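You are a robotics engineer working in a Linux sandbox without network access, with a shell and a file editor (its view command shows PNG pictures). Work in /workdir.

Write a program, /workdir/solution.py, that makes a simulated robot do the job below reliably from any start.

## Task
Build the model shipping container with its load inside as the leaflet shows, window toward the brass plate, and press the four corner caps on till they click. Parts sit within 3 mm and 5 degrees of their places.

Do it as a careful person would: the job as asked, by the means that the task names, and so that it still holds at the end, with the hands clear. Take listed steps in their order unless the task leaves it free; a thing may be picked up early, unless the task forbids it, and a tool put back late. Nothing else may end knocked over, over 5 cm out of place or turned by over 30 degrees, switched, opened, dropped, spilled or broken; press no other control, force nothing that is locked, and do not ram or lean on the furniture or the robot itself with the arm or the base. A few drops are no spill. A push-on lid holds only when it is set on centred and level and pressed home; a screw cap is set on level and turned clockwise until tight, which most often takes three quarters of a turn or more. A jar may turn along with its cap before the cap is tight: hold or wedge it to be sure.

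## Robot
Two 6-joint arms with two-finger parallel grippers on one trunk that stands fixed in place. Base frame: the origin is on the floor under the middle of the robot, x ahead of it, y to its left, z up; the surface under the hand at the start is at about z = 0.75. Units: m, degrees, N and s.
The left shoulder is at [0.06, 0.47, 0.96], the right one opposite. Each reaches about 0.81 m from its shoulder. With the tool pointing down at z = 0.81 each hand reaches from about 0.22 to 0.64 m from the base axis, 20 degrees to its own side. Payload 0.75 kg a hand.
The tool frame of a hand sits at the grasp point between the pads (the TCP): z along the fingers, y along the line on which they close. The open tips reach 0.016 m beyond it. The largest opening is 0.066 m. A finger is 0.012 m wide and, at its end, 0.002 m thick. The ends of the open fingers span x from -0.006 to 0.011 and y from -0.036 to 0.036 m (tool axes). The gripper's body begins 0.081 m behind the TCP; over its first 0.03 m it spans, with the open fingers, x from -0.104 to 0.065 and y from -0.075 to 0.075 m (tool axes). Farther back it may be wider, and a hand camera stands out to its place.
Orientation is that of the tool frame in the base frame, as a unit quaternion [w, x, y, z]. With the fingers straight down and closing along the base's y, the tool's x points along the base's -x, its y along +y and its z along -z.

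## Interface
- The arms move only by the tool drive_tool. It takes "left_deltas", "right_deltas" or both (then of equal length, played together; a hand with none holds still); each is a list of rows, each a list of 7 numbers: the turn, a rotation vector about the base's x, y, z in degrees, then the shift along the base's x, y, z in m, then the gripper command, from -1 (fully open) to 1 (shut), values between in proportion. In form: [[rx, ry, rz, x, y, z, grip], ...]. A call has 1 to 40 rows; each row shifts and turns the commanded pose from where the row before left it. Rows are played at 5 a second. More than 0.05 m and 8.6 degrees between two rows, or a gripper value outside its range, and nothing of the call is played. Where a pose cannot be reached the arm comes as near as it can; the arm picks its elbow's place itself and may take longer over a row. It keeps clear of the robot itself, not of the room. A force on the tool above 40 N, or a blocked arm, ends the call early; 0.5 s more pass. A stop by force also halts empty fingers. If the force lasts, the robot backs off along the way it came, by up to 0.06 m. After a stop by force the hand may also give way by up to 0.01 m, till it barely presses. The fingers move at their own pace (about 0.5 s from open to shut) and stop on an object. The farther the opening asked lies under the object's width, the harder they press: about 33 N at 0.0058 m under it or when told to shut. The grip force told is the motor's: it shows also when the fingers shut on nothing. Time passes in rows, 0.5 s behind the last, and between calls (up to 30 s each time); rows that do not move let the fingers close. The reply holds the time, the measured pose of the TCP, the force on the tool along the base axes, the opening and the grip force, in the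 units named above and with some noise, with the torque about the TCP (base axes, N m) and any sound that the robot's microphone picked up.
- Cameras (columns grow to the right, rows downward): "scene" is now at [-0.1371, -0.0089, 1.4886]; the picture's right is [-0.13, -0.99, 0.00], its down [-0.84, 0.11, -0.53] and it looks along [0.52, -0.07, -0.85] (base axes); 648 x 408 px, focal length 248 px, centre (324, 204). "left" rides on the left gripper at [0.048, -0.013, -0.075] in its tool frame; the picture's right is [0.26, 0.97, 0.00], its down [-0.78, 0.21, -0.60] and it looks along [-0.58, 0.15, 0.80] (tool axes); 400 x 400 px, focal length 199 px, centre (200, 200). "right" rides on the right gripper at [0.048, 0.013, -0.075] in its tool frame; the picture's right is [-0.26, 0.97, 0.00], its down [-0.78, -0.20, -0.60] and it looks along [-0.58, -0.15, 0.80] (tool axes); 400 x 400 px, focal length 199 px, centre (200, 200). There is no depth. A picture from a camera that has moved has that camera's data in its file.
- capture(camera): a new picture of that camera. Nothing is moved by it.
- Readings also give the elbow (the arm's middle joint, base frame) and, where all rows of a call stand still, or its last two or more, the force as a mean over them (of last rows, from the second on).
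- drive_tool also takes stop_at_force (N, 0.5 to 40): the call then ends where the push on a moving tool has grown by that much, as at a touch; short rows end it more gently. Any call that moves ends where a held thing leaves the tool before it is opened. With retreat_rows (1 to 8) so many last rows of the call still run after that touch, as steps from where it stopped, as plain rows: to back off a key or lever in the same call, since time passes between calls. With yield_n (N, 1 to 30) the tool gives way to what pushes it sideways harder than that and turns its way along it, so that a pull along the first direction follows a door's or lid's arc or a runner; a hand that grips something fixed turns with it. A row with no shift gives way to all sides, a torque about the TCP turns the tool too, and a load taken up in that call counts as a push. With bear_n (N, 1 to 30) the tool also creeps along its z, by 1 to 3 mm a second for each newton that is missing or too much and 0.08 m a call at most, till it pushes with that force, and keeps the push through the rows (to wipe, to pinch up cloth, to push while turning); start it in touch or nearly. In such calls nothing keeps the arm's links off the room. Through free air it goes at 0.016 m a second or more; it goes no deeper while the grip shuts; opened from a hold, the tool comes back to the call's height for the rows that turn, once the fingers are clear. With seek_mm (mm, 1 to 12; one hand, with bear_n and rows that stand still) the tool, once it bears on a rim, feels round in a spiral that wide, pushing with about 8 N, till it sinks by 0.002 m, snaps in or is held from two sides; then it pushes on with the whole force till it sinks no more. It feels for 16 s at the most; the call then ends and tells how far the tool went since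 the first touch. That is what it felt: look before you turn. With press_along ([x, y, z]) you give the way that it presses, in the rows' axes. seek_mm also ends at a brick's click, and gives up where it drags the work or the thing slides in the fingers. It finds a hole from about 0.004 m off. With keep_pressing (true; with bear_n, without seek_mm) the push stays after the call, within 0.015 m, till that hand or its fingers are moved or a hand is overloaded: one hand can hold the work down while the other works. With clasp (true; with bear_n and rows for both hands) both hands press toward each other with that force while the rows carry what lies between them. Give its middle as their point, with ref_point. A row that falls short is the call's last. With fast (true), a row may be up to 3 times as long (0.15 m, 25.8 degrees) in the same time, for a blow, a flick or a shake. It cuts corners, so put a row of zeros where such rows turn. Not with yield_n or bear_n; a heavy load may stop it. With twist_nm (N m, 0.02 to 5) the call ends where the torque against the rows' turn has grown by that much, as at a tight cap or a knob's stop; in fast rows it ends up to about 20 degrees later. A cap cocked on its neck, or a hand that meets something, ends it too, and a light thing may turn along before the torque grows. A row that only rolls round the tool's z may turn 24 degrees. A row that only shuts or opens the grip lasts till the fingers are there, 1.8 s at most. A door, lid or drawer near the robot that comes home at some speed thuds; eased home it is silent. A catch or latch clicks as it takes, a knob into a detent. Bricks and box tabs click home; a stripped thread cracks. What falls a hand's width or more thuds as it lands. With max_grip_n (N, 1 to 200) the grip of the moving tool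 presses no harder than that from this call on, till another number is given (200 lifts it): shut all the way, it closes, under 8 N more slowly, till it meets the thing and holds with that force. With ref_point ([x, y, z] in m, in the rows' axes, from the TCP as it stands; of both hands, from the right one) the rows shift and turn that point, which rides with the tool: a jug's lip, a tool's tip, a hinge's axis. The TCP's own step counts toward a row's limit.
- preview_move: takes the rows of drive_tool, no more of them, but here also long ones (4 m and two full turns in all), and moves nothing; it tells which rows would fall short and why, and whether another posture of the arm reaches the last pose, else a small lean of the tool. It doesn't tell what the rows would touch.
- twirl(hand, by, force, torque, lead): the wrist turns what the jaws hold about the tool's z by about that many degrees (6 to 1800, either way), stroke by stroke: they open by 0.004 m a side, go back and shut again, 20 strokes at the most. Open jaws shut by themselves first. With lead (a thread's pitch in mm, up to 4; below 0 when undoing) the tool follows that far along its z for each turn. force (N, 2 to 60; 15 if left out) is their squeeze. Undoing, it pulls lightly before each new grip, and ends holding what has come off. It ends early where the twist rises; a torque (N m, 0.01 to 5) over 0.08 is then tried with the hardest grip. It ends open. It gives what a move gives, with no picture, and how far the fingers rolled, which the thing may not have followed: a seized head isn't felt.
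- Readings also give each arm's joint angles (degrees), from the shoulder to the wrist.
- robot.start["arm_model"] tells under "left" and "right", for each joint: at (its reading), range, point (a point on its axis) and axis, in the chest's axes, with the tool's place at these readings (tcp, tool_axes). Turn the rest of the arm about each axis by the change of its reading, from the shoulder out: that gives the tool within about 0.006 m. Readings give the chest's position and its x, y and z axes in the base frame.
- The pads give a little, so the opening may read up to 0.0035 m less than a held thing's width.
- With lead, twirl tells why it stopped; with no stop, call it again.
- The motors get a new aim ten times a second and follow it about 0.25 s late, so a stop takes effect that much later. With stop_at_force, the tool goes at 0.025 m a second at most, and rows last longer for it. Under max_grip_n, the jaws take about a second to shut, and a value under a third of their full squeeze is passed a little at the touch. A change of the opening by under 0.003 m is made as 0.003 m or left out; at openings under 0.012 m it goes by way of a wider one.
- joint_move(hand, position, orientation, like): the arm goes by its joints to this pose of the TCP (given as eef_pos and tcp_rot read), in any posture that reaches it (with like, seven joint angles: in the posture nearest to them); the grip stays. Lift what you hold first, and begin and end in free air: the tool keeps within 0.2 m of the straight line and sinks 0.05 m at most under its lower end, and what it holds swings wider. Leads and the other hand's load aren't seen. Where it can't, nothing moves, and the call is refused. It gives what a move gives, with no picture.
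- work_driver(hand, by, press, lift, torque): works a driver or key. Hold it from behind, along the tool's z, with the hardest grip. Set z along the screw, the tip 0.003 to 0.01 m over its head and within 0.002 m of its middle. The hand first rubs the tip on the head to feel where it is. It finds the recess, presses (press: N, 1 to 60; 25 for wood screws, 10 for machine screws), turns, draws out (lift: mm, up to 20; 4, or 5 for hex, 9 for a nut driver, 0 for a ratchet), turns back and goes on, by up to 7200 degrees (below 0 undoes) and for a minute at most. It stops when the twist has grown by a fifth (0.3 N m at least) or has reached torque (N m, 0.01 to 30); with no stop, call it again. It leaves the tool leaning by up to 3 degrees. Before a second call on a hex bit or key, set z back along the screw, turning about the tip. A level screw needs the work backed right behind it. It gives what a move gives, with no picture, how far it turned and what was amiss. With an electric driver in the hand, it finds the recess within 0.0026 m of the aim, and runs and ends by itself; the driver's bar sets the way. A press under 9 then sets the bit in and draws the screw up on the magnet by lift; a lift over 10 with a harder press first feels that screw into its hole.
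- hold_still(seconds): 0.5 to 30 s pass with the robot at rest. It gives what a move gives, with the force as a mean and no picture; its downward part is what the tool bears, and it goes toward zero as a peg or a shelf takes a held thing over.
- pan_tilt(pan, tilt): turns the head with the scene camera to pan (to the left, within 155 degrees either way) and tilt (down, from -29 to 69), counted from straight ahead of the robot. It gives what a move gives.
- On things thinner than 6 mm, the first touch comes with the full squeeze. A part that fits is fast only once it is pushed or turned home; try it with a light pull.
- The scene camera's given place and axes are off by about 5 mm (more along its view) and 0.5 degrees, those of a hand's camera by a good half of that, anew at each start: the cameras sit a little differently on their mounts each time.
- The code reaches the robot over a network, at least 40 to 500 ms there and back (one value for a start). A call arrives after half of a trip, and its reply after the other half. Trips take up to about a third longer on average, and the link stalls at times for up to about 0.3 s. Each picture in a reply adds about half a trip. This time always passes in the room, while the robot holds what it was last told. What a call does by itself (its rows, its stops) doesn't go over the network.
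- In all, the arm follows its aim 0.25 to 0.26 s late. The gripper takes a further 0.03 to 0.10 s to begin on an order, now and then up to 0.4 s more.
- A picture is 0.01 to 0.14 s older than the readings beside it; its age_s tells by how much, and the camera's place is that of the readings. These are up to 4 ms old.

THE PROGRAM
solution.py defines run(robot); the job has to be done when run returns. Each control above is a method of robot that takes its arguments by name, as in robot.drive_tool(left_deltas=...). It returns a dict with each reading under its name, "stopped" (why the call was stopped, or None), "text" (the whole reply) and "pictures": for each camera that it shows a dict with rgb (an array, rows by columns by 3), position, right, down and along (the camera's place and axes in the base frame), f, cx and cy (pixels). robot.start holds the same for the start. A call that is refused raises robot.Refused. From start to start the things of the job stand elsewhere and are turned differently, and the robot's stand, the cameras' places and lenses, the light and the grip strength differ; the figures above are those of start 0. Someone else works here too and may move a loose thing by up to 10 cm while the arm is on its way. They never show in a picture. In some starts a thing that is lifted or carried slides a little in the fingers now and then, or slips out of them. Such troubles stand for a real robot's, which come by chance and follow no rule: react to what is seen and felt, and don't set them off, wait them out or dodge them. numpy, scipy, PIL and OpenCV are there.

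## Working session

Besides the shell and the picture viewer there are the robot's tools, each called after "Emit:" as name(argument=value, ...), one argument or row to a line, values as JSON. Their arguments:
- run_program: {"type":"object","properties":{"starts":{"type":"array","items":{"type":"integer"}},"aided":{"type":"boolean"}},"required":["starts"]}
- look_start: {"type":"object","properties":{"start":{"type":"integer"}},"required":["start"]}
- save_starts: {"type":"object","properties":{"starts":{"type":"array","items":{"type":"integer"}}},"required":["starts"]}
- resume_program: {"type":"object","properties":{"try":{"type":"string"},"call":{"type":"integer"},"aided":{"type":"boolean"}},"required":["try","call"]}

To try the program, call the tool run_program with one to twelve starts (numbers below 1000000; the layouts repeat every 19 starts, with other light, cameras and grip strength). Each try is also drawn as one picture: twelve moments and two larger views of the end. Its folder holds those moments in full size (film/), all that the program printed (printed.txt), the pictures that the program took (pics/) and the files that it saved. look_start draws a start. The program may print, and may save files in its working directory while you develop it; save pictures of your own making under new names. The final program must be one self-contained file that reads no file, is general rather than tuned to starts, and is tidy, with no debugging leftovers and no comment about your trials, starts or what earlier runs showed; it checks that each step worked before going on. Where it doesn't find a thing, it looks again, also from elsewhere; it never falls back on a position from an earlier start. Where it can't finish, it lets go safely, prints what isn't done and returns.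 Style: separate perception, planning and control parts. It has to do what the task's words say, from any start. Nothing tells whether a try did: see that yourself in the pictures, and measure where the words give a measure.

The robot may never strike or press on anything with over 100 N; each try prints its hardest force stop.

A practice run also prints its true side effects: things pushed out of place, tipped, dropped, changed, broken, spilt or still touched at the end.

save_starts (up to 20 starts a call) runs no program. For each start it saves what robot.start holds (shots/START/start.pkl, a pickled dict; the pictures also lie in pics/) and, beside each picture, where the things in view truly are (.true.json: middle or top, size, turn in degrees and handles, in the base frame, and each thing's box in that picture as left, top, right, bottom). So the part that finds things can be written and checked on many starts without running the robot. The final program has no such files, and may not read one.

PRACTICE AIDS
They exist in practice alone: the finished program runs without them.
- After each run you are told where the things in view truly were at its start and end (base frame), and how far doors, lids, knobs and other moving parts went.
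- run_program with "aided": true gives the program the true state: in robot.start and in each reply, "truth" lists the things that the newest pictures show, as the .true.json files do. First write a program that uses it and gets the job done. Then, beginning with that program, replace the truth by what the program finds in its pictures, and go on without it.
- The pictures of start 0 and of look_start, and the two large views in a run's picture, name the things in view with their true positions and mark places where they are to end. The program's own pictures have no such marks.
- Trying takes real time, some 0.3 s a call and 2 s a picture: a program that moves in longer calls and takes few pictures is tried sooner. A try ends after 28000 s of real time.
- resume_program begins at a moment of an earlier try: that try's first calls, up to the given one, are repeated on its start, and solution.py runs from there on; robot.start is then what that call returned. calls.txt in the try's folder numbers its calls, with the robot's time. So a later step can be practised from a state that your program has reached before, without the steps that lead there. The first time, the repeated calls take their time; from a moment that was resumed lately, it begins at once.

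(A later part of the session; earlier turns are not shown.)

```bash
cd /workdir && cat src/00_head.py src/20_kit.py src/80_move.py
```

```text
"""Builds the model shipping container of the leaflet with two arms.

The file has five parts: geometry (poses, the kit, the arms), perception (pictures, a filter that
calibrates the arms and follows every part, the search for parts), planning (free space, grasps,
paths, where to slide the plinth), control (moves, grips, insertions) and the job itself.
Lengths are in metres and angles in radians unless a name says otherwise.
"""
import contextlib
import functools
import itertools

import cv2
import numpy as np
from scipy.linalg import block_diag
from scipy.optimize import linear_sum_assignment
from scipy.spatial import ConvexHull, cKDTree
from scipy.spatial.transform import Rotation

MM = 1e-3
DEG = np.pi / 180
X, Y, Z = np.eye(3)


class Trouble(Exception):
    """A step did not work out."""


class Moved(Trouble):
    """The model is not where it was."""


def note(*items):
    pass


# ======================================================================================
# Geometry: poses
# ======================================================================================

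def norm(v, axis=None):
    return np.linalg.norm(v, axis=axis)


def unit(v):
    return np.asarray(v, float) / max(norm(v), 1e-12)


def rot(vector):
    return cv2.Rodrigues(np.asarray(vector, float))[0]


def rot_vector(matrix):
    return Rotation.from_matrix(matrix[:3, :3]).as_rotvec()


def pose(position=(0, 0, 0), matrix=None):
    result = np.eye(4)
    result[:3, 3] = position
    if matrix is not None:
        result[:3, :3] = matrix
    return result


def turn(vector):
    return pose(matrix=rot(vector))


def flat_pose(x, y, z, yaw):
    return pose((x, y, z), rot(Z * yaw))


def shifted(frame, shift):
    """The frame moved by a shift given in the base frame."""
    return pose(frame[:3, 3] + shift, frame[:3, :3])


def inverse(frame):
    return pose(-frame[:3, :3].T @ frame[:3, 3], frame[:3, :3].T)


def apply(frame, points):
    return points @ frame[:3, :3].T + frame[:3, 3]


def yaw_of(frame):
    return np.arctan2(frame[1, 0], frame[0, 0])


def tilt_of(frame):
    return np.arccos(np.clip(frame[2, 2], -1, 1))


def nudge(frame, twist):
    """The frame after a small turn and shift along its own axes."""
    return frame @ pose(twist[3:], rot(twist[:3]))


def twist_between(first, second):
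    step = inverse(first) @ second
    return np.r_[rot_vector(step), step[:3, 3]]


def blend(first, second, share):
    return nudge(first, twist_between(first, second) * share)


def adjoint(frame):
    """Maps a twist along the frame's own axes to one in the base frame."""
    x, y, z = frame[:3, 3]
    result = np.zeros((6, 6))
    result[:3, :3] = result[3:, 3:] = frame[:3, :3]
    result[3:, :3] = np.array([[0, -z, y], [z, 0, -x], [-y, x, 0]]) @ frame[:3, :3]
    return result


def turn_onto(source, target):
    """The shortest rotation that takes one direction to another."""
    axis = np.cross(source, target)
    return rot(unit(axis) * np.arctan2(norm(axis), np.dot(source, target)))


def levelled(frame):
    """The rotation nearest to the frame's in which one of its axes stands upright."""
    upward = frame[:3, np.abs(frame[2, :3]).argmax()]
    return (turn_onto(upward * np.sign(upward[2]), Z) @ frame[:3, :3]).round(9)


# ======================================================================================
# Geometry: the kit. Each origin is the middle of the thing's underside.
# ======================================================================================

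TABLE = 0.75
RACK_FLOOR = TABLE + 4 * MM
RODS = [(x, y) for x in (-113, 113) for y in (-43, 43)]
ROD_TOP = 122 * MM


class Kind:
    """One sort of thing: how many there are, their colour and shape, and how they are gripped.

    folds: in how many turns about its axis it looks alike (0 if it is round).
    cue: a colour and a height on the axis where that shows.
    tipped: by how many degrees it may lie tipped over. reversible: whether both ends are alike.
    grip: the height on the axis where the pads take it, and its width there, in millimetres.
    solid: a simpler shape to keep clear of. squeeze: the most force that the fingers may use, in newtons.
    """

    def __init__(self, name, count, colour, folds, shape, grip=(0, 0), cue=None, tipped=(), reversible=False,
                 solid=None, squeeze=200):
        self.name, self.count, self.colour, self.folds, self.shape = name, count, colour, folds, shape
        self.height, self.solid, self.reversible, self.squeeze = shape.high[2], solid or shape, reversible, squeeze
        self.grip_height, self.width = np.array(grip) * MM
        self.cue = cue or (colour, self.height / 2)
        self.sketches = {count: shape.sketch(count) for count in (60, 200)}
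        self.filling, self.bulk = shape.filling(24, 1 * MM), self.solid.filling(24, 1 * MM)
        self.stances = [self.resting(rot(Y * angle * DEG)) for angle in (0, *tipped)]
        ends = [np.eye(4), pose(Z * self.height, rot(Y * np.pi))][:1 + reversible]
        self.turns = np.array([end @ turn(Z * 2 * np.pi * share / (folds or 24))
                               for end in ends for share in range(folds or 24)])

    def resting(self, matrix):
        """The pose with that rotation in which the thing rests on the origin, its middle above it."""
        middle, lowest = matrix @ self.shape.middle, (self.shape.marks[:, 0] @ matrix[2]).min()
        return pose((-middle[0], -middle[1], -lowest if matrix[2, 2] < 1 else 0), matrix)


def panel(name, colour, half_length, frame=None):
    plate = block(half_length, 1.9, 0, 84)
    shape = Shape([plate, hollow(half_length - frame, 1.9, frame, 84 - frame)] if frame else [plate])
    kind = Kind(name, 1, colour, 2, shape, grip=(72, 3.8), cue=(colour, 80 * MM if frame else 50 * MM),
                solid=Shape([plate]), squeeze=22 if frame else 200)
    kind.rack = Shape([block(0.8 * half_length, 2.7, 8, 20, 0, y) for y in (-5.3, 5.3)])
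    return kind


PLINTH = Kind("plinth", 1, "plinth", 2, Shape(
    [block(134.6, 65.5, 0.5, 12.7), block(121.9, 51.9, 12.7, 22.7)]
    + [hollow(25.8, 25.8, 17.7, 22.7, x, 0) for x in (-64, 0, 64)]
    + [block(2.85, 2.85, 22.7, 107.4, x, y) for x, y in RODS],
    [(x, y, 2.8, 107.4, 121.5) for x, y in RODS]), cue=("plinth", 18 * MM))
ROD = Kind("rod", 4, "plinth", 4, Shape([block(2.85, 2.85, 22.7, 107.4)]), grip=(44, 5.7))
BOARD = Kind("board", 2, "wood", 2, Shape([block(150, 130, 0, 12)]))
PALLET = Kind("pallet", 3, "wood", 4, Shape([block(24.9, 24.9, 0, 16), hollow(18.85, 18.85, 11, 16)]),
              grip=(13.5, 49.8), tipped=(90, 180))
BIN = Kind("bin", 2, "green", 4, Shape(
    [block(18, 18, 0, 4.5), block(21.8, 21.8, 4.5, 33), hollow(18.85, 18.85, 29, 33)]),
    grip=(23, 43.6), tipped=(90, 180), squeeze=14)
MARBLE = Kind("marble block", 1, "white", 4, Shape([block(17.8, 17.8, 0, 46)]), grip=(33, 35.6), tipped=(90,),
              reversible=True)
DRUM = Kind("drum", 1, "red", 0, Shape(cylinders=[(0, 0, 17.6, 0, 48)]), grip=(33, 35.2), tipped=(90,),
            reversible=True)
POST = Kind("post", 4, "blue", 4, Shape(
    [block(8.85, 8.85, 0, 85), hollow(3.4, 3.4, 0, 85)]
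    + [hollow(2.6, 2.25, 0, 85, 0, y) for y in (-6.75, 6.75)]
    + [hollow(2.25, 2.6, 0, 85, x, 0) for x in (-6.75, 6.75)]),
    grip=(70, 17.7), tipped=(90,), reversible=True, solid=Shape([block(8.85, 8.85, 0, 85)]))
POST.rack = Shape([block(3, 3, 0, 16)])
SHORT_WALL, LONG_WALL = panel("short wall", "blue", 37.4), panel("long wall", "blue", 107.4)
DOOR, WINDOW = panel("door", "ivory", 37.4), panel("window", "sky", 107.4, frame=9)
ROOF = Kind("roof", 1, "blue", 2, Shape(
    [block(122, 52, 0, 4), block(30, 10, 4, 22)], holes=[(x, y, 3.4, 4) for x, y in RODS]),
    grip=(14, 20), cue=("yellow", 14 * MM))
CAP = Kind("cap", 4, "orange", 0, Shape(cylinders=[(0, 0, 8.35, 0, 13.5)]), grip=(8.7, 16.7), tipped=(90,))
WALLS = (SHORT_WALL, LONG_WALL, DOOR, WINDOW)
PARTS = (ROOF, LONG_WALL, WINDOW, SHORT_WALL, BIN, DRUM, POST, DOOR, MARBLE, CAP, PALLET)


# ======================================================================================
# Control: the link to the robot, and moving one arm
# ======================================================================================

class Link:
    """Calls the robot and hands its readings on to the belief."""

    def __init__(self, robot, belief):
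        self.robot, self.belief, self.clicked = robot, belief, False
        self.lenses, self.offsets = dict(robot.start["pictures"]), {name: [] for name in SIDES}
        self.read(robot.start)

    def call(self, control, **arguments):
        try:
            reply = getattr(self.robot, control)(**arguments)
        except self.robot.Refused as refusal:
            raise Trouble(f"{control} was refused ({refusal})") from None
        self.clicked |= any(sound in reply["text"] for sound in ("click", "snap"))
        if "left_eef_pos" in reply:
            self.read(reply)
        return reply

    def read(self, reply):
        for name, hand in self.belief.hands.items():
            matrix = Rotation.from_quat(np.roll(reply[f"{name}_tcp_rot"], -1)).as_matrix()
            joints = np.delete(reply[f"{name}_joint angles"], 2) * DEG
            joints = hand.parent.chain.fit(joints, pose(reply[f"{name}_eef_pos"], matrix))
            self.belief.read(hand, joints, reply[f"{name}_gripper_width"])

    def capture(self, name):
        """A picture. A hand camera's place tells whether the arm has crept since its last reading."""
        data = self.lenses[name] = self.call("capture", camera=name)["pictures"][name]
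        if name in SIDES:
            hand, tool = self.belief.hands[name], camera_pose(data) @ inverse(CAMERA_MOUNT[name])
            read = hand.parent.chain.tool(hand.parent.joints)
            self.offsets[name].append(np.r_[twist_between(tool, read)[:3], (read - tool)[:3, 3]])
            offset = np.median(self.offsets[name], 0)
            tool = shifted(tool @ turn(offset[:3]), offset[3:])
            self.belief.read(hand, hand.parent.chain.solve(tool), hand.opening)
        return data


def eased(rows):
    """Shares of a way that takes so many rows at full speed, with a gentle start and end."""
    count = np.arange(int(np.ceil(rows)) + 2) + 0.5
    speeds = np.minimum(np.minimum(count, count[::-1]) / 2, 1)
    return np.cumsum(speeds) / speeds.sum()


class Arm:
    """Moves one arm. A joint stays off its command by a lag that depends on which way it turns.

    LAGS holds these for both ways, and SAGS what gravity adds to them for each metre of lever.
    """

    LAGS = np.array([[-0.15, -0.27, 0.03, -0.14, -0.13, -0.18], [0.12, 0, 0.73, 0.2, 0.3, 0.13]]) * DEG
    SAGS = np.array([[0, 1.36, 0, 2.9, 1.3, 0], [0, 4.1, 0, 2.9, 1.3, 0]]) * DEG
    SCATTER = np.array([0.08, 0.14, 0.17, 0.11, 0.15, 0.13]) * DEG
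    STIFFNESS = np.array([58, 260, 240, 80, 90, 9])
    CHOICES = np.array(list(itertools.product((0, 1), repeat=6))[1:])

    def __init__(self, link, space, hand):
        self.link, self.space, self.hand, self.chain = link, space, hand, hand.parent.chain
        self.learnt, self.aim, self.sent, self.grip = np.zeros((2, 6)), None, None, -1.0
        self.home = self.chain.solve(pose((0.36, 0.5 * self.chain.side, 1.05), DOWN))

    @property
    def joints(self):
        return self.hand.parent.joints

    def band(self, joints):
        """The command under which the joints rest at these angles, and by how much it can vary."""
        tool, points, axes = self.chain.forward(joints)
        levers = np.cross(np.repeat([points[3], tool[:3, 3]], 3, 0) - points, axes)[:, 2]
        forward, backward = self.LAGS + self.SAGS * levers + self.learnt
        return joints - (backward + forward) / 2, (backward - forward) / 2

    def jump(self, joints):
        """Goes by the robot's own joint move, after which the command is known exactly."""
        self.aim = self.band(joints)[0]
        self.sent = self.chain.tool(self.aim)
        self.link.call("joint_move", hand=self.hand.name, position=self.sent[:3, 3].tolist(),
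                       orientation=np.roll(Rotation.from_matrix(self.sent[:3, :3]).as_quat(), 1).tolist(),
                       like=np.insert(self.aim / DEG, 2, 0).tolist())

    def rows_to(self, start, end):
        """Rows are taken in rounded numbers, so each makes up for what the last one left."""
        tool = self.chain.tool(end)
        turned, shift = (rot_vector(tool @ inverse(self.sent)) / DEG).round(2), (tool - self.sent)[:3, 3].round(4)
        if norm(turned) < 8.4 and norm(shift) < 0.049:
            self.sent = pose(self.sent[:3, 3] + shift, rot(turned * DEG) @ self.sent[:3, :3])
            return [np.r_[turned, shift, self.grip].tolist()]
        return self.rows_to(start, (start + end) / 2) + self.rows_to((start + end) / 2, end)

    def command(self, aims, **options):
        """Plays commanded joint angles, one to a row."""
        rows = [row for start, end in zip([self.aim, *aims], aims) for row in self.rows_to(start, end)]
        self.aim = aims[-1]
        for first in range(0, len(rows), 40):
            options[f"{self.hand.name}_deltas"] = rows[first:first + 40]
            stop = self.link.call("drive_tool", **options)["stopped"]
            if stop:
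                with contextlib.suppress(Trouble):
                    self.jump(self.joints)
                raise Trouble(f"the {self.hand.name} arm was stopped ({stop})")

    def bend(self, force):
        """How far the commands must lead the joints for the tool to exert that force."""
        return force @ self.chain.jacobian(self.joints)[3:] / self.STIFFNESS

    def follow(self, path, force=None, relax=True):
        """Takes the joints along a path. Give a force (or zeros) wherever the tool may touch something."""
        steps = np.diff([self.joints, *path], axis=0)
        ways = np.clip(steps / (0.004 * DEG), -1, 1) * (np.abs(steps).sum(0) > 0.02 * DEG)
        rests, halves = np.swapaxes([self.band(joints) for joints in (self.joints, *path)], 0, 1)
        leads = ways * halves[1:] + (0 if force is None else self.bend(force))
        aims = rests[1:] + leads
        self.command([rests[0] + 0.7 * leads[0], *aims, aims[-1], aims[-1]] + [rests[-1]] * relax)
        if force is None:
            way = ways[-1] * (np.abs(steps[-3:].sum(0)) > 0.08 * DEG)
            error = np.clip(self.joints - path[-1], -0.4 * DEG, 0.4 * DEG)
            self.learnt = 0.97 * self.learnt + (0.12 * np.abs(way) + 0.06 * np.array([way, -way])) * error

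    def relax(self):
        self.command([self.band(self.joints)[0]] * 2)

    def travel(self, goal):
        """Goes to these joint angles, around whatever is in the way, and slowly down among the things."""
        path, balls = [self.joints], self.space.balls(self.hand)
        for stop in self.space.route(self.hand, goal):
            tools = np.array([self.chain.tool(joints) for joints in np.linspace(path[-1], stop, 5)])
            twists = np.array([twist_between(first, second) for first, second in zip(tools, tools[1:])])
            rows = 4 * max(norm(twists[:, :3], 1).max() / (7.5 * DEG), norm(twists[:, 3:], 1).max() / (40 * MM))
            first, last = lowest_points(tools[::4], balls)
            if last < TABLE + ROD_TOP:
                rows = max(rows, (first - last) / (12 * MM))
            if rows > 0.02:
                path += list(path[-1] + eased(rows)[:, None] * (stop - path[-1]))
        if len(path) > 1:
            self.follow(np.array(path[1:]))

    def park(self):
        if norm(self.joints - self.home) > 8 * DEG:
            self.travel(self.home)

    def line(self, tool, stride):
        start = self.hand.pose
        twist = twist_between(start, tool)
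        shares = eased(max(norm(twist[3:]) / stride, norm(twist[:3]) / (4 * DEG)))
        path = self.hand.joints_for(np.array([nudge(start, twist * share) for share in shares]))
        if not np.isfinite(strain(path, 6 * DEG)).all():
            raise Trouble(f"the {self.hand.name} arm does not reach")
        return path

    def straight(self, tool, stride=12 * MM, force=None):
        self.follow(self.line(tool, stride), force)

    def rise(self, shift):
        """Moves clear of what the tool may touch, as far along the shift as the arm reaches."""
        tools = np.array([shifted(self.hand.pose, shift * share) for share in np.linspace(1, 0, 9)])
        self.straight(tools[np.isfinite(strain(self.hand.joints_for(tools), 6 * DEG)).argmax()], 8 * MM, np.zeros(3))

    def trim(self, goal, local, tolerances, force=None):
        """One small move of a frame that rides on the tool, by those joints whose scatter is worth it."""
        now = self.hand.pose @ local
        error = twist_between(now, goal) / tolerances
        rows = adjoint(inverse(shifted(now, -self.hand.pose[:3, 3]))) @ self.chain.jacobian(self.joints)
        rows = rows / tolerances[:, None] * self.CHOICES[:, None]
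        across = rows.transpose(0, 2, 1)
        steps = np.linalg.solve(across @ rows + np.eye(6) / (3 * DEG) ** 2, (across @ error)[..., None])
        costs = ((error - (rows @ steps)[..., 0]) ** 2).sum(1) + ((rows * self.SCATTER) ** 2).sum((1, 2))
        self.follow(self.joints + steps[costs.argmin()].T, force)

    def settle(self, goal, local, tolerances, tries, force=None):
        """Brings a frame that rides on the tool within the tolerances of the goal, if so many moves do it."""
        for _ in range(tries):
            error = np.abs(twist_between(self.hand.pose @ local, goal))
            if (error < tolerances).all():
                break
            if norm(error[3:]) > 5 * MM or norm(error[:3]) > 2.5 * DEG:
                self.straight(goal @ inverse(local), 8 * MM, force)
            else:
                self.trim(goal, local, tolerances, force)
        note("settled", _, twist_between(goal, self.hand.pose @ local) / spread(1, 1, 1, 1))

    def swung(self, joints, local, drop):
        """The joints after the shoulder alone, which adds no scatter sideways, has lowered a frame on the tool."""
        point = (self.hand.pose_at(joints) @ local)[:3, 3]
        rate = np.cross(self.chain.forward(joints)[2][1], point - self.chain.shoulder)[2]
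        return joints - np.eye(6)[1] * drop / rate

    def swing(self, local, drop, force=None):
        self.follow(np.linspace(self.joints, self.swung(self.joints, local, drop), 4)[1:], force)

    def drag(self, tools):
        """Follows the tool poses against a drag, which it learns on the way."""
        force = 6 * unit((tools[-1] - tools[0])[:3, 3])
        for part in np.array_split(self.hand.joints_for(np.array(tools[1:] + tools[-1:] * 4)), len(tools) // 4 + 1):
            self.follow(part, force, relax=False)
            rows = self.chain.jacobian(self.joints)[3:] / np.sqrt(self.STIFFNESS)
            behind = (self.chain.tool(part[-1]) - self.chain.tool(self.joints))[:3, 3]
            force = force + 0.6 * np.linalg.solve(rows @ rows.T, behind)
            note("drag", behind / MM, force)
            if norm(force) > 26:
                break
        self.relax()

    def open(self, width):
        if abs(self.hand.opening - width) > 1.5 * MM or self.grip == 1:
            self.grip = max(1 - 2 * float(width) / WIDEST, -1.0)
            self.command([self.aim] * 2)

    def shut(self, squeeze=200):
        self.grip = 1.0
        self.command([self.aim] * (3 if squeeze > 30 else 8), max_grip_n=squeeze)

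    def holds(self, width):
        return self.grip == 1 and max(width - 4.5 * MM, width / 2) < self.hand.opening < width + 2 * MM
```

```bash
cd /workdir && cat src/85_scout.py src/95_job.py
```

```text
# ======================================================================================
# Control: looking
# ======================================================================================

class Scout:
    """Moves the cameras to where they tell most, and keeps track of the things.

    usual: how well the model fits the pictures of each hand when it is where it is thought to be.
    """

    PATCH = np.mgrid[-0.06:0.07:0.03, -0.06:0.07:0.03, 0:0.05:0.04].reshape(3, -1).T

    def __init__(self, link, space, arms):
        self.link, self.space, self.arms, self.belief = link, space, arms, space.belief
        self.sight = Sight(self.belief)
        self.finder, self.viewer = Finder(self.sight), Viewer(space)
        self.plinth, self.brass = self.belief.add(PLINTH, np.eye(4), np.zeros(6)), 0
        self.head_angles, self.strictness, self.usual = [(0, 55), (-12, 50), (12, 50)], 1.0, {}

    def hand_for(self, point):
        return self.belief.hands["left" if point[1] > -0.03 else "right"]

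    def snap(self, hand):
        return self.sight.picture(self.link.capture(hand.name), hand)

    def go_and_look(self, hand, target, points, distances, **wishes):
        """Takes a hand to the best place to see the points from."""
        sample = Picture(self.link.lenses[hand.name], hand.camera, hand)
        self.arms[hand].travel(self.viewer.choose(sample, target, points, distances, **wishes))

    def clear(self, hand):
        """Parks a hand, unless it holds something. The other one goes first if it hangs over it."""
        other = self.belief.other(hand)
        offset = (other.pose - hand.pose)[:3, 3]
        if not self.belief.held(hand):
            if offset[2] > 0 and norm(offset) < 0.3 and not self.belief.held(other):
                with contextlib.suppress(Trouble):
                    self.arms[other].park()
            self.arms[hand].park()

    def view(self, hand, target, points, distances, **wishes):
        """A picture from the best place to see the points from, by the other hand if that one is not free."""
        hand = self.belief.other(hand) if self.belief.held(hand) else hand
        self.clear(self.belief.other(hand))
        self.go_and_look(hand, target, points, distances, **wishes)
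        return self.snap(hand)

    def overview(self):
        """A picture of the whole table, each from a slightly different angle."""
        for hand in self.arms:
            self.clear(hand)
        pan, tilt = self.head_angles.pop(0)
        self.head_angles.append((pan, tilt))
        self.link.call("pan_tilt", pan=pan, tilt=tilt)
        return self.sight.picture(self.link.capture("scene"))

    def model(self):
        return [self.plinth] + [thing for thing in self.belief.things if thing.parent is self.plinth and thing.sure]

    def model_fit(self, traces):
        """How well the traces of a picture bear out the model, and by how many points."""
        traces, back = [traces[thing] for thing in self.model() if thing in traces], inverse(self.plinth.pose)
        if not traces:
            return 0, 0
        tangents = np.vstack([trace.tangents @ (back @ trace.thing.pose)[:3, :3].T for trace in traces])
        return balanced_mean(np.concatenate([trace.hits for trace in traces]), tangents), len(tangents)

    def view_plinth(self, hand, **wishes):
        place = self.plinth.pose
        return self.view(hand, apply(place, Z * 30 * MM), apply(place, PLINTH.sketches[60][0][:, 0]), (0.19, 0.23),
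                         high=True, **wishes)

    def spot_plinth(self, picture):
        """Takes the plinth to be where a search of the whole picture finds it, turned as little as may be."""
        found = min(self.finder.plinth(picture) @ PLINTH.turns, key=lambda place: norm(place - self.plinth.pose))
        self.belief.put(self.plinth, None, found, spread(0.03, 0, 0, 0.3))

    def measure_model(self, picture):
        """Whether a picture shows the whole model. If that is not clearly where it was, it is searched for."""
        best, state = 0.8 * self.usual[picture.hand], None
        for look, doubt in (None, 0.02), (None, 0.25), (lambda: picture, 1), (self.overview, 1):
            with self.belief.trial():
                if look:
                    self.spot_plinth(look())
                self.belief.loosen(self.plinth, doubt * spread(0, 3, 10, 0))
                with self.sight.being_strict():
                    fit, count = self.model_fit(self.sight.observe(picture, self.model()))
                if fit > best and count > 150:
                    best, state = fit, self.belief.save()
            if best > 0.9 * self.usual[picture.hand]:
                break
        if state:
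            self.belief.restore(state)
        return bool(state)

    def locate_plinth(self, hand):
        """Measures the model anew."""
        for roll in 0, 60, -60, 0:
            with contextlib.suppress(Trouble):
                if self.measure_model(self.view_plinth(hand, near=np.eye(6)[5] * roll * DEG if roll else None)):
                    return
            hand = self.belief.other(hand)
        raise Trouble("the plinth is not to be made out")

    def calibrate(self, hand):
        """Looks at the plinth with the wrist turned in several ways, which tells the errors of the arm.

        If the pictures do not all agree in the end, the plinth is searched for and it begins again.
        """
        for bar in 0.72, 0.68, 0.64, 0.6, 0.56:
            pictures, saved = [], self.belief.save()
            for forearm, roll in (0, 0), (-35, -70), (35, -30), (35, 90), (-35, 40):
                joints = np.array([0, 0, 0, forearm, 0, roll]) * DEG
                pictures.append(self.view_plinth(hand, earlier=pictures, near=joints))
                if self.sight.refine(self.plinth, pictures[-1:]) < Sight.GOOD:
                    break
            with self.belief.trial():
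                fits = [self.sight.refine(self.plinth, [picture]) for picture in pictures]
            note("calibration", np.array(fits))
            if len(fits) == 5 and min(fits) > bar:
                self.usual[hand] = np.mean(fits)
                self.brass += sum(self.finder.brass_side(self.plinth, picture) for picture in pictures)
                return pictures
            self.belief.restore(saved)
            self.glimpse_plinth()
        raise Trouble(f"the {hand.name} camera does not make out the plinth")

    def glimpse_plinth(self):
        """Finds the plinth in a picture of the whole table, and gives that."""
        picture = self.overview()
        self.spot_plinth(picture)
        self.belief.loosen(self.plinth, spread(0, 1.5, 8, 0))
        self.sight.observe(picture)
        return picture

    def sweep(self, spots, earlier=()):
        """Pictures of the table around the spots, as far as they can be had."""
        pictures = []
        for spot in spots:
            with contextlib.suppress(Trouble):
                pictures.append(self.view(self.hand_for(spot), spot, spot + self.PATCH, (0.16, 0.2), high=True,
                                          earlier=[*earlier, *pictures]))
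                self.sight.observe(pictures[-1])
        return pictures

    def survey(self):
        """Finds the plinth, calibrates both arms on it, and finds the boards and the parts."""
        for arm in self.arms.values():
            arm.jump(arm.home)
        pictures = [self.glimpse_plinth()]
        centre = self.plinth.middle
        self.space.zones.append(Fixture(LEAFLET, pose((centre[0] - 0.04, centre[1], TABLE))))
        for name, side in SIDES.items():
            pictures += self.calibrate(self.belief.hands[name])
            steps = np.array([(-7, -9), (7, -9), (7, 0), (7, 8), (-7, 8), (-7, 0)]) * (0.01, 0.01 * side)
            pictures += self.sweep(self.finder.wood_middle(pictures[0], centre, side) + np.c_[steps, [30 * MM] * 6])
        self.face_brass_plate()
        self.find_all(pictures, centre)

    def face_brass_plate(self):
        """Turns the plinth's frame so that the brass plate is on its -y side."""
        for hand, side in itertools.product(self.arms, (-1, 1)):
            if abs(self.brass) < 1.5:
                face = apply(self.plinth.pose, np.array([(x, 67 * side, 6) for x in range(-100, 101, 20)]) * MM)
                with contextlib.suppress(Trouble):
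                    picture = self.view(hand, face[5], face, (0.16, 0.2, 0.24), facing=[self.plinth.pose[:3, 1]],
                                        high=True)
                    self.track_plinth(picture)
                    self.brass += self.finder.brass_side(self.plinth, picture)
        note("brass", self.brass)
        if abs(self.brass) < 1.5:
            raise Trouble("the brass plate is nowhere to be seen")
        if self.brass > 0:
            self.belief.reframe(self.plinth, PLINTH.turns[1])

    def find_all(self, pictures, centre):
        area = Finder.AREA[::3]
        for side in SIDES.values():
            near = (np.abs(area[:, :2] - centre[:2] - (-0.04, 0.3 * side)) < (0.13, 0.14)).all(1)
            self.finder.find(pictures, BOARD, 1, area[near])
        self.finder.outline_table(pictures)
        for kind in PARTS:
            for thing in self.finder.find(pictures, kind, kind.count, self.finder.area()):
                thing.sure = self.convincing(thing) and tilt_of(thing.pose) < 8 * DEG
        for thing in [thing for thing in self.belief.things if thing.kind in PARTS and not self.convincing(thing)]:
            self.refind(thing)
        for kind in PARTS:
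            while len(self.belief.all(kind)) < kind.count and self.search(kind):
                pass
        racked = [thing for thing in self.belief.things if thing.kind in WALLS + (POST,) and thing.pose[2, 2] > 0.9]
        self.belief.fixtures += [Fixture(thing.kind.rack, thing.pose) for thing in racked]

    @staticmethod
    def convincing(thing):
        return thing is not None and thing.worth > (1.25 if thing.kind in WALLS else 1.45)

    def haunts(self, kind, near):
        """Groups of spots to look at for a thing: near the point given, where its colour shows, and everywhere."""
        if near is not None:
            yield np.r_[near[:2], TABLE + 20 * MM] + np.array([(-4, 0, 0), (3, 5, 0), (3, -5, 0)]) * 0.01
        scene = self.overview()
        self.sight.observe(scene)
        yield from self.finder.hints(scene, kind, 3)[:, None] + np.array([(-2, 0, 0), (2, 0, 0)]) * 0.01
        spots = np.mgrid[0.3:0.62:0.14, -0.56:0.6:0.14, 0:1].reshape(3, -1).T + Z * (TABLE + 20 * MM)
        spots = spots[self.belief.table_room(spots) > -30 * MM]
        rows = [spots[spots[:, 1] == y] for y in np.unique(spots[:, 1])]
        yield from sorted(rows, key=lambda row: abs(row[0, 1] - (0 if near is None else near[1])))

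    def search(self, kind, near=None, doubtful=None):
        """Looks for one more thing of that kind. If none is convincing, the best of the doubtful ones is taken."""
        earlier = []
        for spots in self.haunts(kind, near):
            pictures = self.sweep(spots)
            found = self.finder.find(pictures + earlier, kind, 1, self.finder.area(spots, 0.14))
            thing, earlier = self.inspect(found[0]) if found else None, pictures
            if self.convincing(thing):
                return thing
            if thing:
                self.belief.remove(thing)
                doubtful = max(thing, doubtful or thing, key=lambda thing: thing.worth)
        if doubtful:
            return self.inspect(self.belief.add(kind, doubtful.pose, spread(2, 2, 1.5, 1.5)))
        return None

    def inspect(self, thing):
        """Finds a loose part anew from close by. Gives None if it is not about there."""
        kind, middle, pictures = thing.kind, thing.middle, []
        points, distances = apply(thing.pose, kind.sketches[60][0][:, 0]), np.array([0.07, 0.1]) + kind.shape.radius
        for facing in [thing.pose[:3, 2]], None, [X, Y]:
            with contextlib.suppress(Trouble):
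                pictures.append(self.view(self.hand_for(middle), middle, points, distances, earlier=pictures,
                                          facing=facing))
                self.sight.observe(pictures[-1], [other for other in self.belief.things if other is not thing])
        self.belief.remove(thing)
        for found in self.finder.find(pictures, kind, 1, self.finder.area(middle[None], 0.11), askew=True):
            found.sure = norm(found.middle - middle) < 50 * MM
            return found
        return None

    def refind(self, thing):
        """Finds a loose part anew: first from close by, and if it is not there, farther and farther around."""
        found = self.inspect(thing)
        if self.convincing(found):
            return found
        if found:
            self.belief.remove(found)
        return self.search(thing.kind, thing.middle, found)

    def confirm(self, thing, hand):
        """Measures a part that is about to be taken. False if it is not about where it was.

        Less is asked of the fit each time that it has fallen short.
        """
        picture, tipped = self.snap(hand), tilt_of(thing.pose) > 4 * DEG or thing.kind in WALLS
        self.belief.loosen(thing, spread(2 * tipped, 3, 3, 1 * tipped), pose(thing.middle))
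        bar = Sight.GOOD + self.strictness * (0.1 if thing.kind in WALLS else 0.28)
        thing.sure = share_fitting([self.sight.observe(picture).get(thing)])[0] > bar
        self.strictness = 1.0 if thing.sure else self.strictness / 2
        if thing.sure and thing.parent is None:
            self.finder.settle(thing, [picture])
        return thing.sure

    def track_plinth(self, picture):
        """Absorbs a picture of the model, which may have been pushed a little, or moved. Gives the traces."""
        things = [thing for thing in self.belief.things if not isinstance(thing.parent, Hand)]
        usual, outcomes = self.usual[picture.hand], []
        for sigmas, handicap in (spread(0, 0.1, 0.25, 0), 0), (spread(0, 2, 5, 0), 0.06):
            with self.belief.trial():
                self.belief.loosen(self.plinth, sigmas)
                traces = self.sight.observe(picture, things)
                fit, count = self.model_fit(traces)
                outcomes.append((fit - handicap, count, traces, self.belief.save()))
            if (0.92 * usual - fit) * count < 12:
                break
        note("track", usual, *[np.array(outcome[:2]) for outcome in outcomes]) if len(outcomes) > 1 else 0
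        fit, count, traces, state = max(outcomes, key=lambda outcome: outcome[0])
        if (0.78 * usual - fit) * count > 12:
            raise Moved("the model has been moved")
        self.belief.restore(state)
        self.usual[picture.hand] += 0.1 * (fit - usual) * (count > 150)
        for thing, trace in traces.items():
            thing.missed = 0 if trace.fit > Sight.GOOD else thing.missed + (len(trace.points) > 30)
        return traces

    def study(self, thing):
        """Measures a part of the model from two sides. Gives how well the pictures bear it out."""
        points, pictures = apply(thing.pose, thing.kind.sketches[60][0][:, 0]), []
        for _ in range(2):
            pictures.append(self.view(self.hand_for(thing.middle), thing.middle, points, (0.09, 0.13, 0.18),
                                      earlier=pictures))
            self.track_plinth(pictures[-1])
        return self.sight.reconsider(thing, pictures, pose(thing.middle), (spread(3, 3, 2, 3), spread(1, 1, 1, 1)), 0.15)

    def twist_of(self, post):
        """Looks at a post from above. Gives how far it is twisted on its rod."""
        marks = POST.shape.marks[:, 0]
        points = apply(post.pose, marks[marks[:, 2] > POST.height - 4 * MM])
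        self.track_plinth(self.view(self.hand_for(post.middle), points.mean(0), points, (0.07, 0.1, 0.13), facing=[Z]))
        note("twist", post.local[:3, 3], yaw_of(post.local) / DEG, np.sqrt(self.belief.doubt(post, post.parent)[2, 2]) / DEG)
        return abs(yaw_of(post.local))

    def watch(self, thing, eyes):
        """Measures the model and a held part, which may have slid in the fingers, by the cameras of those hands."""
        pictures = [self.snap(hand) for hand in eyes]
        for picture in pictures:
            self.track_plinth(picture)
        self.sight.reconsider(thing, pictures, thing.parent.pose @ pose(PADS), (SLIDE, 1.5 * CREEP), 0.2 / len(eyes))

    def post_lookout(self, thing):
        """Puts the free hand where it sees the lower corners of a held part. Gives the hands that see the part."""
        holder, marks = thing.parent, thing.shape.marks[:, 0]
        points, facing = apply(shifted(thing.pose, -8 * MM * Z), marks), None
        chosen = points[:, 2] < points[:, 2].min() + 10 * MM
        if thing.kind in WALLS + (ROOF,):
            chosen = (marks[:, 2] < 8 * MM) & (np.abs(marks[:, 0]) > thing.shape.high[0] - 15 * MM)
        else:
            facing = [holder.pose[:3, 1], 0.8 * np.cross(holder.pose[:3, 1], Z)]
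        points = points[chosen][::chosen.sum() // 40 + 1] + (facing is not None) * 8 * MM * Z
        try:
            self.go_and_look(self.belief.other(holder), points.mean(0), points, (0.09, 0.13, 0.17, 0.22, 0.28, 0.35),
                             facing=facing)
        except Trouble:
            return [holder]
        return [holder, self.belief.other(holder)]


# ======================================================================================
# The job
# ======================================================================================

class Job:
    """Works through the leaflet."""

    ROUNDS, TROUBLES, FAILURES = 16, 5, 3

    def __init__(self, robot):
        self.belief = Belief()
        self.link, space = Link(robot, self.belief), Space(self.belief)
        self.arms = {hand: Arm(self.link, space, hand) for hand in self.belief.hands.values()}
        self.scout, self.planner = Scout(self.link, space, self.arms), Planner(space)
        self.fitter, self.steps, self.stand = Fitter(self.scout, self.planner), [], np.zeros(3)

    @property
    def seats(self):
        return [seat for step in self.steps for seat in step]

    def open_seats(self, kind=None):
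        return [seat for seat in self.seats if not seat.part and kind in (None, seat.kind)]

    def spare_parts(self, kind):
        return [thing for thing in self.belief.all(kind) if all(thing is not seat.part for seat in self.seats)]

    def draw_plinth_near(self):
        """Slides the plinth to where both arms reach all of it, unless it still stands there."""
        if norm(self.scout.plinth.middle - self.stand) < 20 * MM:
            return
        for _ in range(8):
            pull = Slider(self.belief, self.scout.plinth, self.open_seats()).choose(self.planner)
            if pull is None:
                break
            try:
                self.fitter.pull(*pull)
            except Trouble as trouble:
                print(f"While sliding the plinth, {trouble}.")
            self.scout.locate_plinth(pull[0].hand)
        self.stand = self.scout.plinth.middle

    def choose_part(self, seat):
        """The part for a seat: one that lies on the plinth and is in the way, or else the handiest."""
        parts, back = self.spare_parts(seat.kind), inverse(seat.plinth.pose)
        there = [part for part in parts if (np.abs(apply(back, part.middle)) < PLINTH.shape.high)[:2].all()]
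        paired = [part for part, other in pair_up(parts, self.open_seats(seat.kind)) if other is seat]
        return (there + paired + parts)[0]

    def advance(self, thing, seat, troubles):
        """Moves a part to its seat, or a stage nearer to it, unless it has fallen into one."""
        depth = 20 * MM if thing.kind in WALLS else 0
        for near in [near for near in self.scout.finder.seats if not near.part and near.meets(thing)]:
            self.belief.reframe(thing, min(thing.kind.turns, key=lambda step: norm(thing.pose @ step - near.place)))
            seat, depth = near, max((near.mouth - thing.pose)[2, 3], 0)
            if self.link.clicked if thing.kind is CAP else near.takes(thing, 1 + 0.15 * troubles):
                self.fitter.accept(thing, near)
                return
        take, leave = self.planner.plan(thing, Station(thing.pose, thing.kind.turns, depth), seat, 0.7 * troubles)
        note("move", thing.kind.name, take.hand.name, thing.middle, tilt_of(thing.pose) / DEG, leave.station is seat)
        if self.fitter.take(thing, take, leave):
            eyes = self.fitter.deliver(thing, leave.station, leave.opening)
            if leave.station is seat and thing.kind is CAP:
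                self.belief.put(thing, seat.plinth, seat.place, spread(1, 1, 0.5, 0.5))
                self.fitter.accept(thing, seat)
            elif leave.station is seat:
                self.fitter.verify(thing, seat, eyes)

    def recover(self, seat):
        """After trouble: frees the hands, measures the model anew, and looks for what was lost."""
        lost = self.fitter.free_hands()
        with contextlib.suppress(Trouble):
            self.scout.locate_plinth(self.scout.hand_for(seat.place[:3, 3]))
        for kind, spot in lost:
            with contextlib.suppress(Trouble):
                self.scout.search(kind, spot)

    def fill(self, seat):
        """Tries to bring a part into a seat, each time a little differently."""
        troubles = 0
        for _ in range(self.ROUNDS):
            try:
                self.draw_plinth_near()
                if not self.spare_parts(seat.kind) and not self.scout.search(seat.kind):
                    print(f"A {seat.kind.name} is nowhere to be seen.")
                    return
                thing = self.choose_part(seat)
                if thing.sure:
                    self.advance(thing, seat, troubles)
                else:
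                    self.scout.refind(thing)
            except Trouble as trouble:
                print(f"Trouble: {trouble}.")
                troubles += 1
                self.recover(seat)
            if seat.part or troubles == self.TROUBLES:
                return

    def review(self):
        """While the model is open, looks again at its parts that the latest pictures did not bear out."""
        for seat in self.seats if self.open_seats(ROOF) else []:
            if seat.part and seat.part.missed > 2:
                thing, seat.part = seat.part, None
                thing.sure = False
                try:
                    self.fitter.verify(thing, seat, [])
                except Trouble as trouble:
                    print(f"Trouble: {trouble}.")

    def square_posts(self):
        """The walls may have twisted the posts on their rods."""
        for seat in [seat for seat in self.seats if seat.kind is POST]:
            for _ in range(2):
                try:
                    self.fitter.square(seat)
                    break
                except Trouble as trouble:
                    print(f"Trouble: {trouble}.")
                    self.recover(seat)

    def prepare(self):
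        self.scout.survey()
        self.steps = leaflet(self.scout.plinth)

    def build(self):
        """Fills the seats in their order. One that fails is tried again after the others of its step."""
        failed = []
        for _ in range(2 * len(self.seats)):
            self.scout.finder.seats = next((step for step in self.steps if not all(seat.part for seat in step)), [])
            seat = min((seat for seat in self.scout.finder.seats if not seat.part), key=failed.count, default=None)
            if seat is None or len(failed) == self.FAILURES:
                return
            if seat.kind is ROOF:
                self.square_posts()
            self.fill(seat)
            failed += [] if seat.part else [seat]
            self.review()

    def finish(self):
        """Takes the hands clear and tells what is not done."""
        self.fitter.free_hands()
        for hand in self.arms:
            with contextlib.suppress(Trouble):
                self.scout.clear(hand)
        left = [seat.kind.name for seat in self.open_seats()] if self.steps else ["everything"]
        print("Not done: " + ", ".join(left) + "." if left else "The container is built.")


def run(robot):
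    job = Job(robot)
    try:
        job.prepare()
        job.build()
    except Trouble as trouble:
        print(f"Giving up: {trouble}.")
    job.finish()
```

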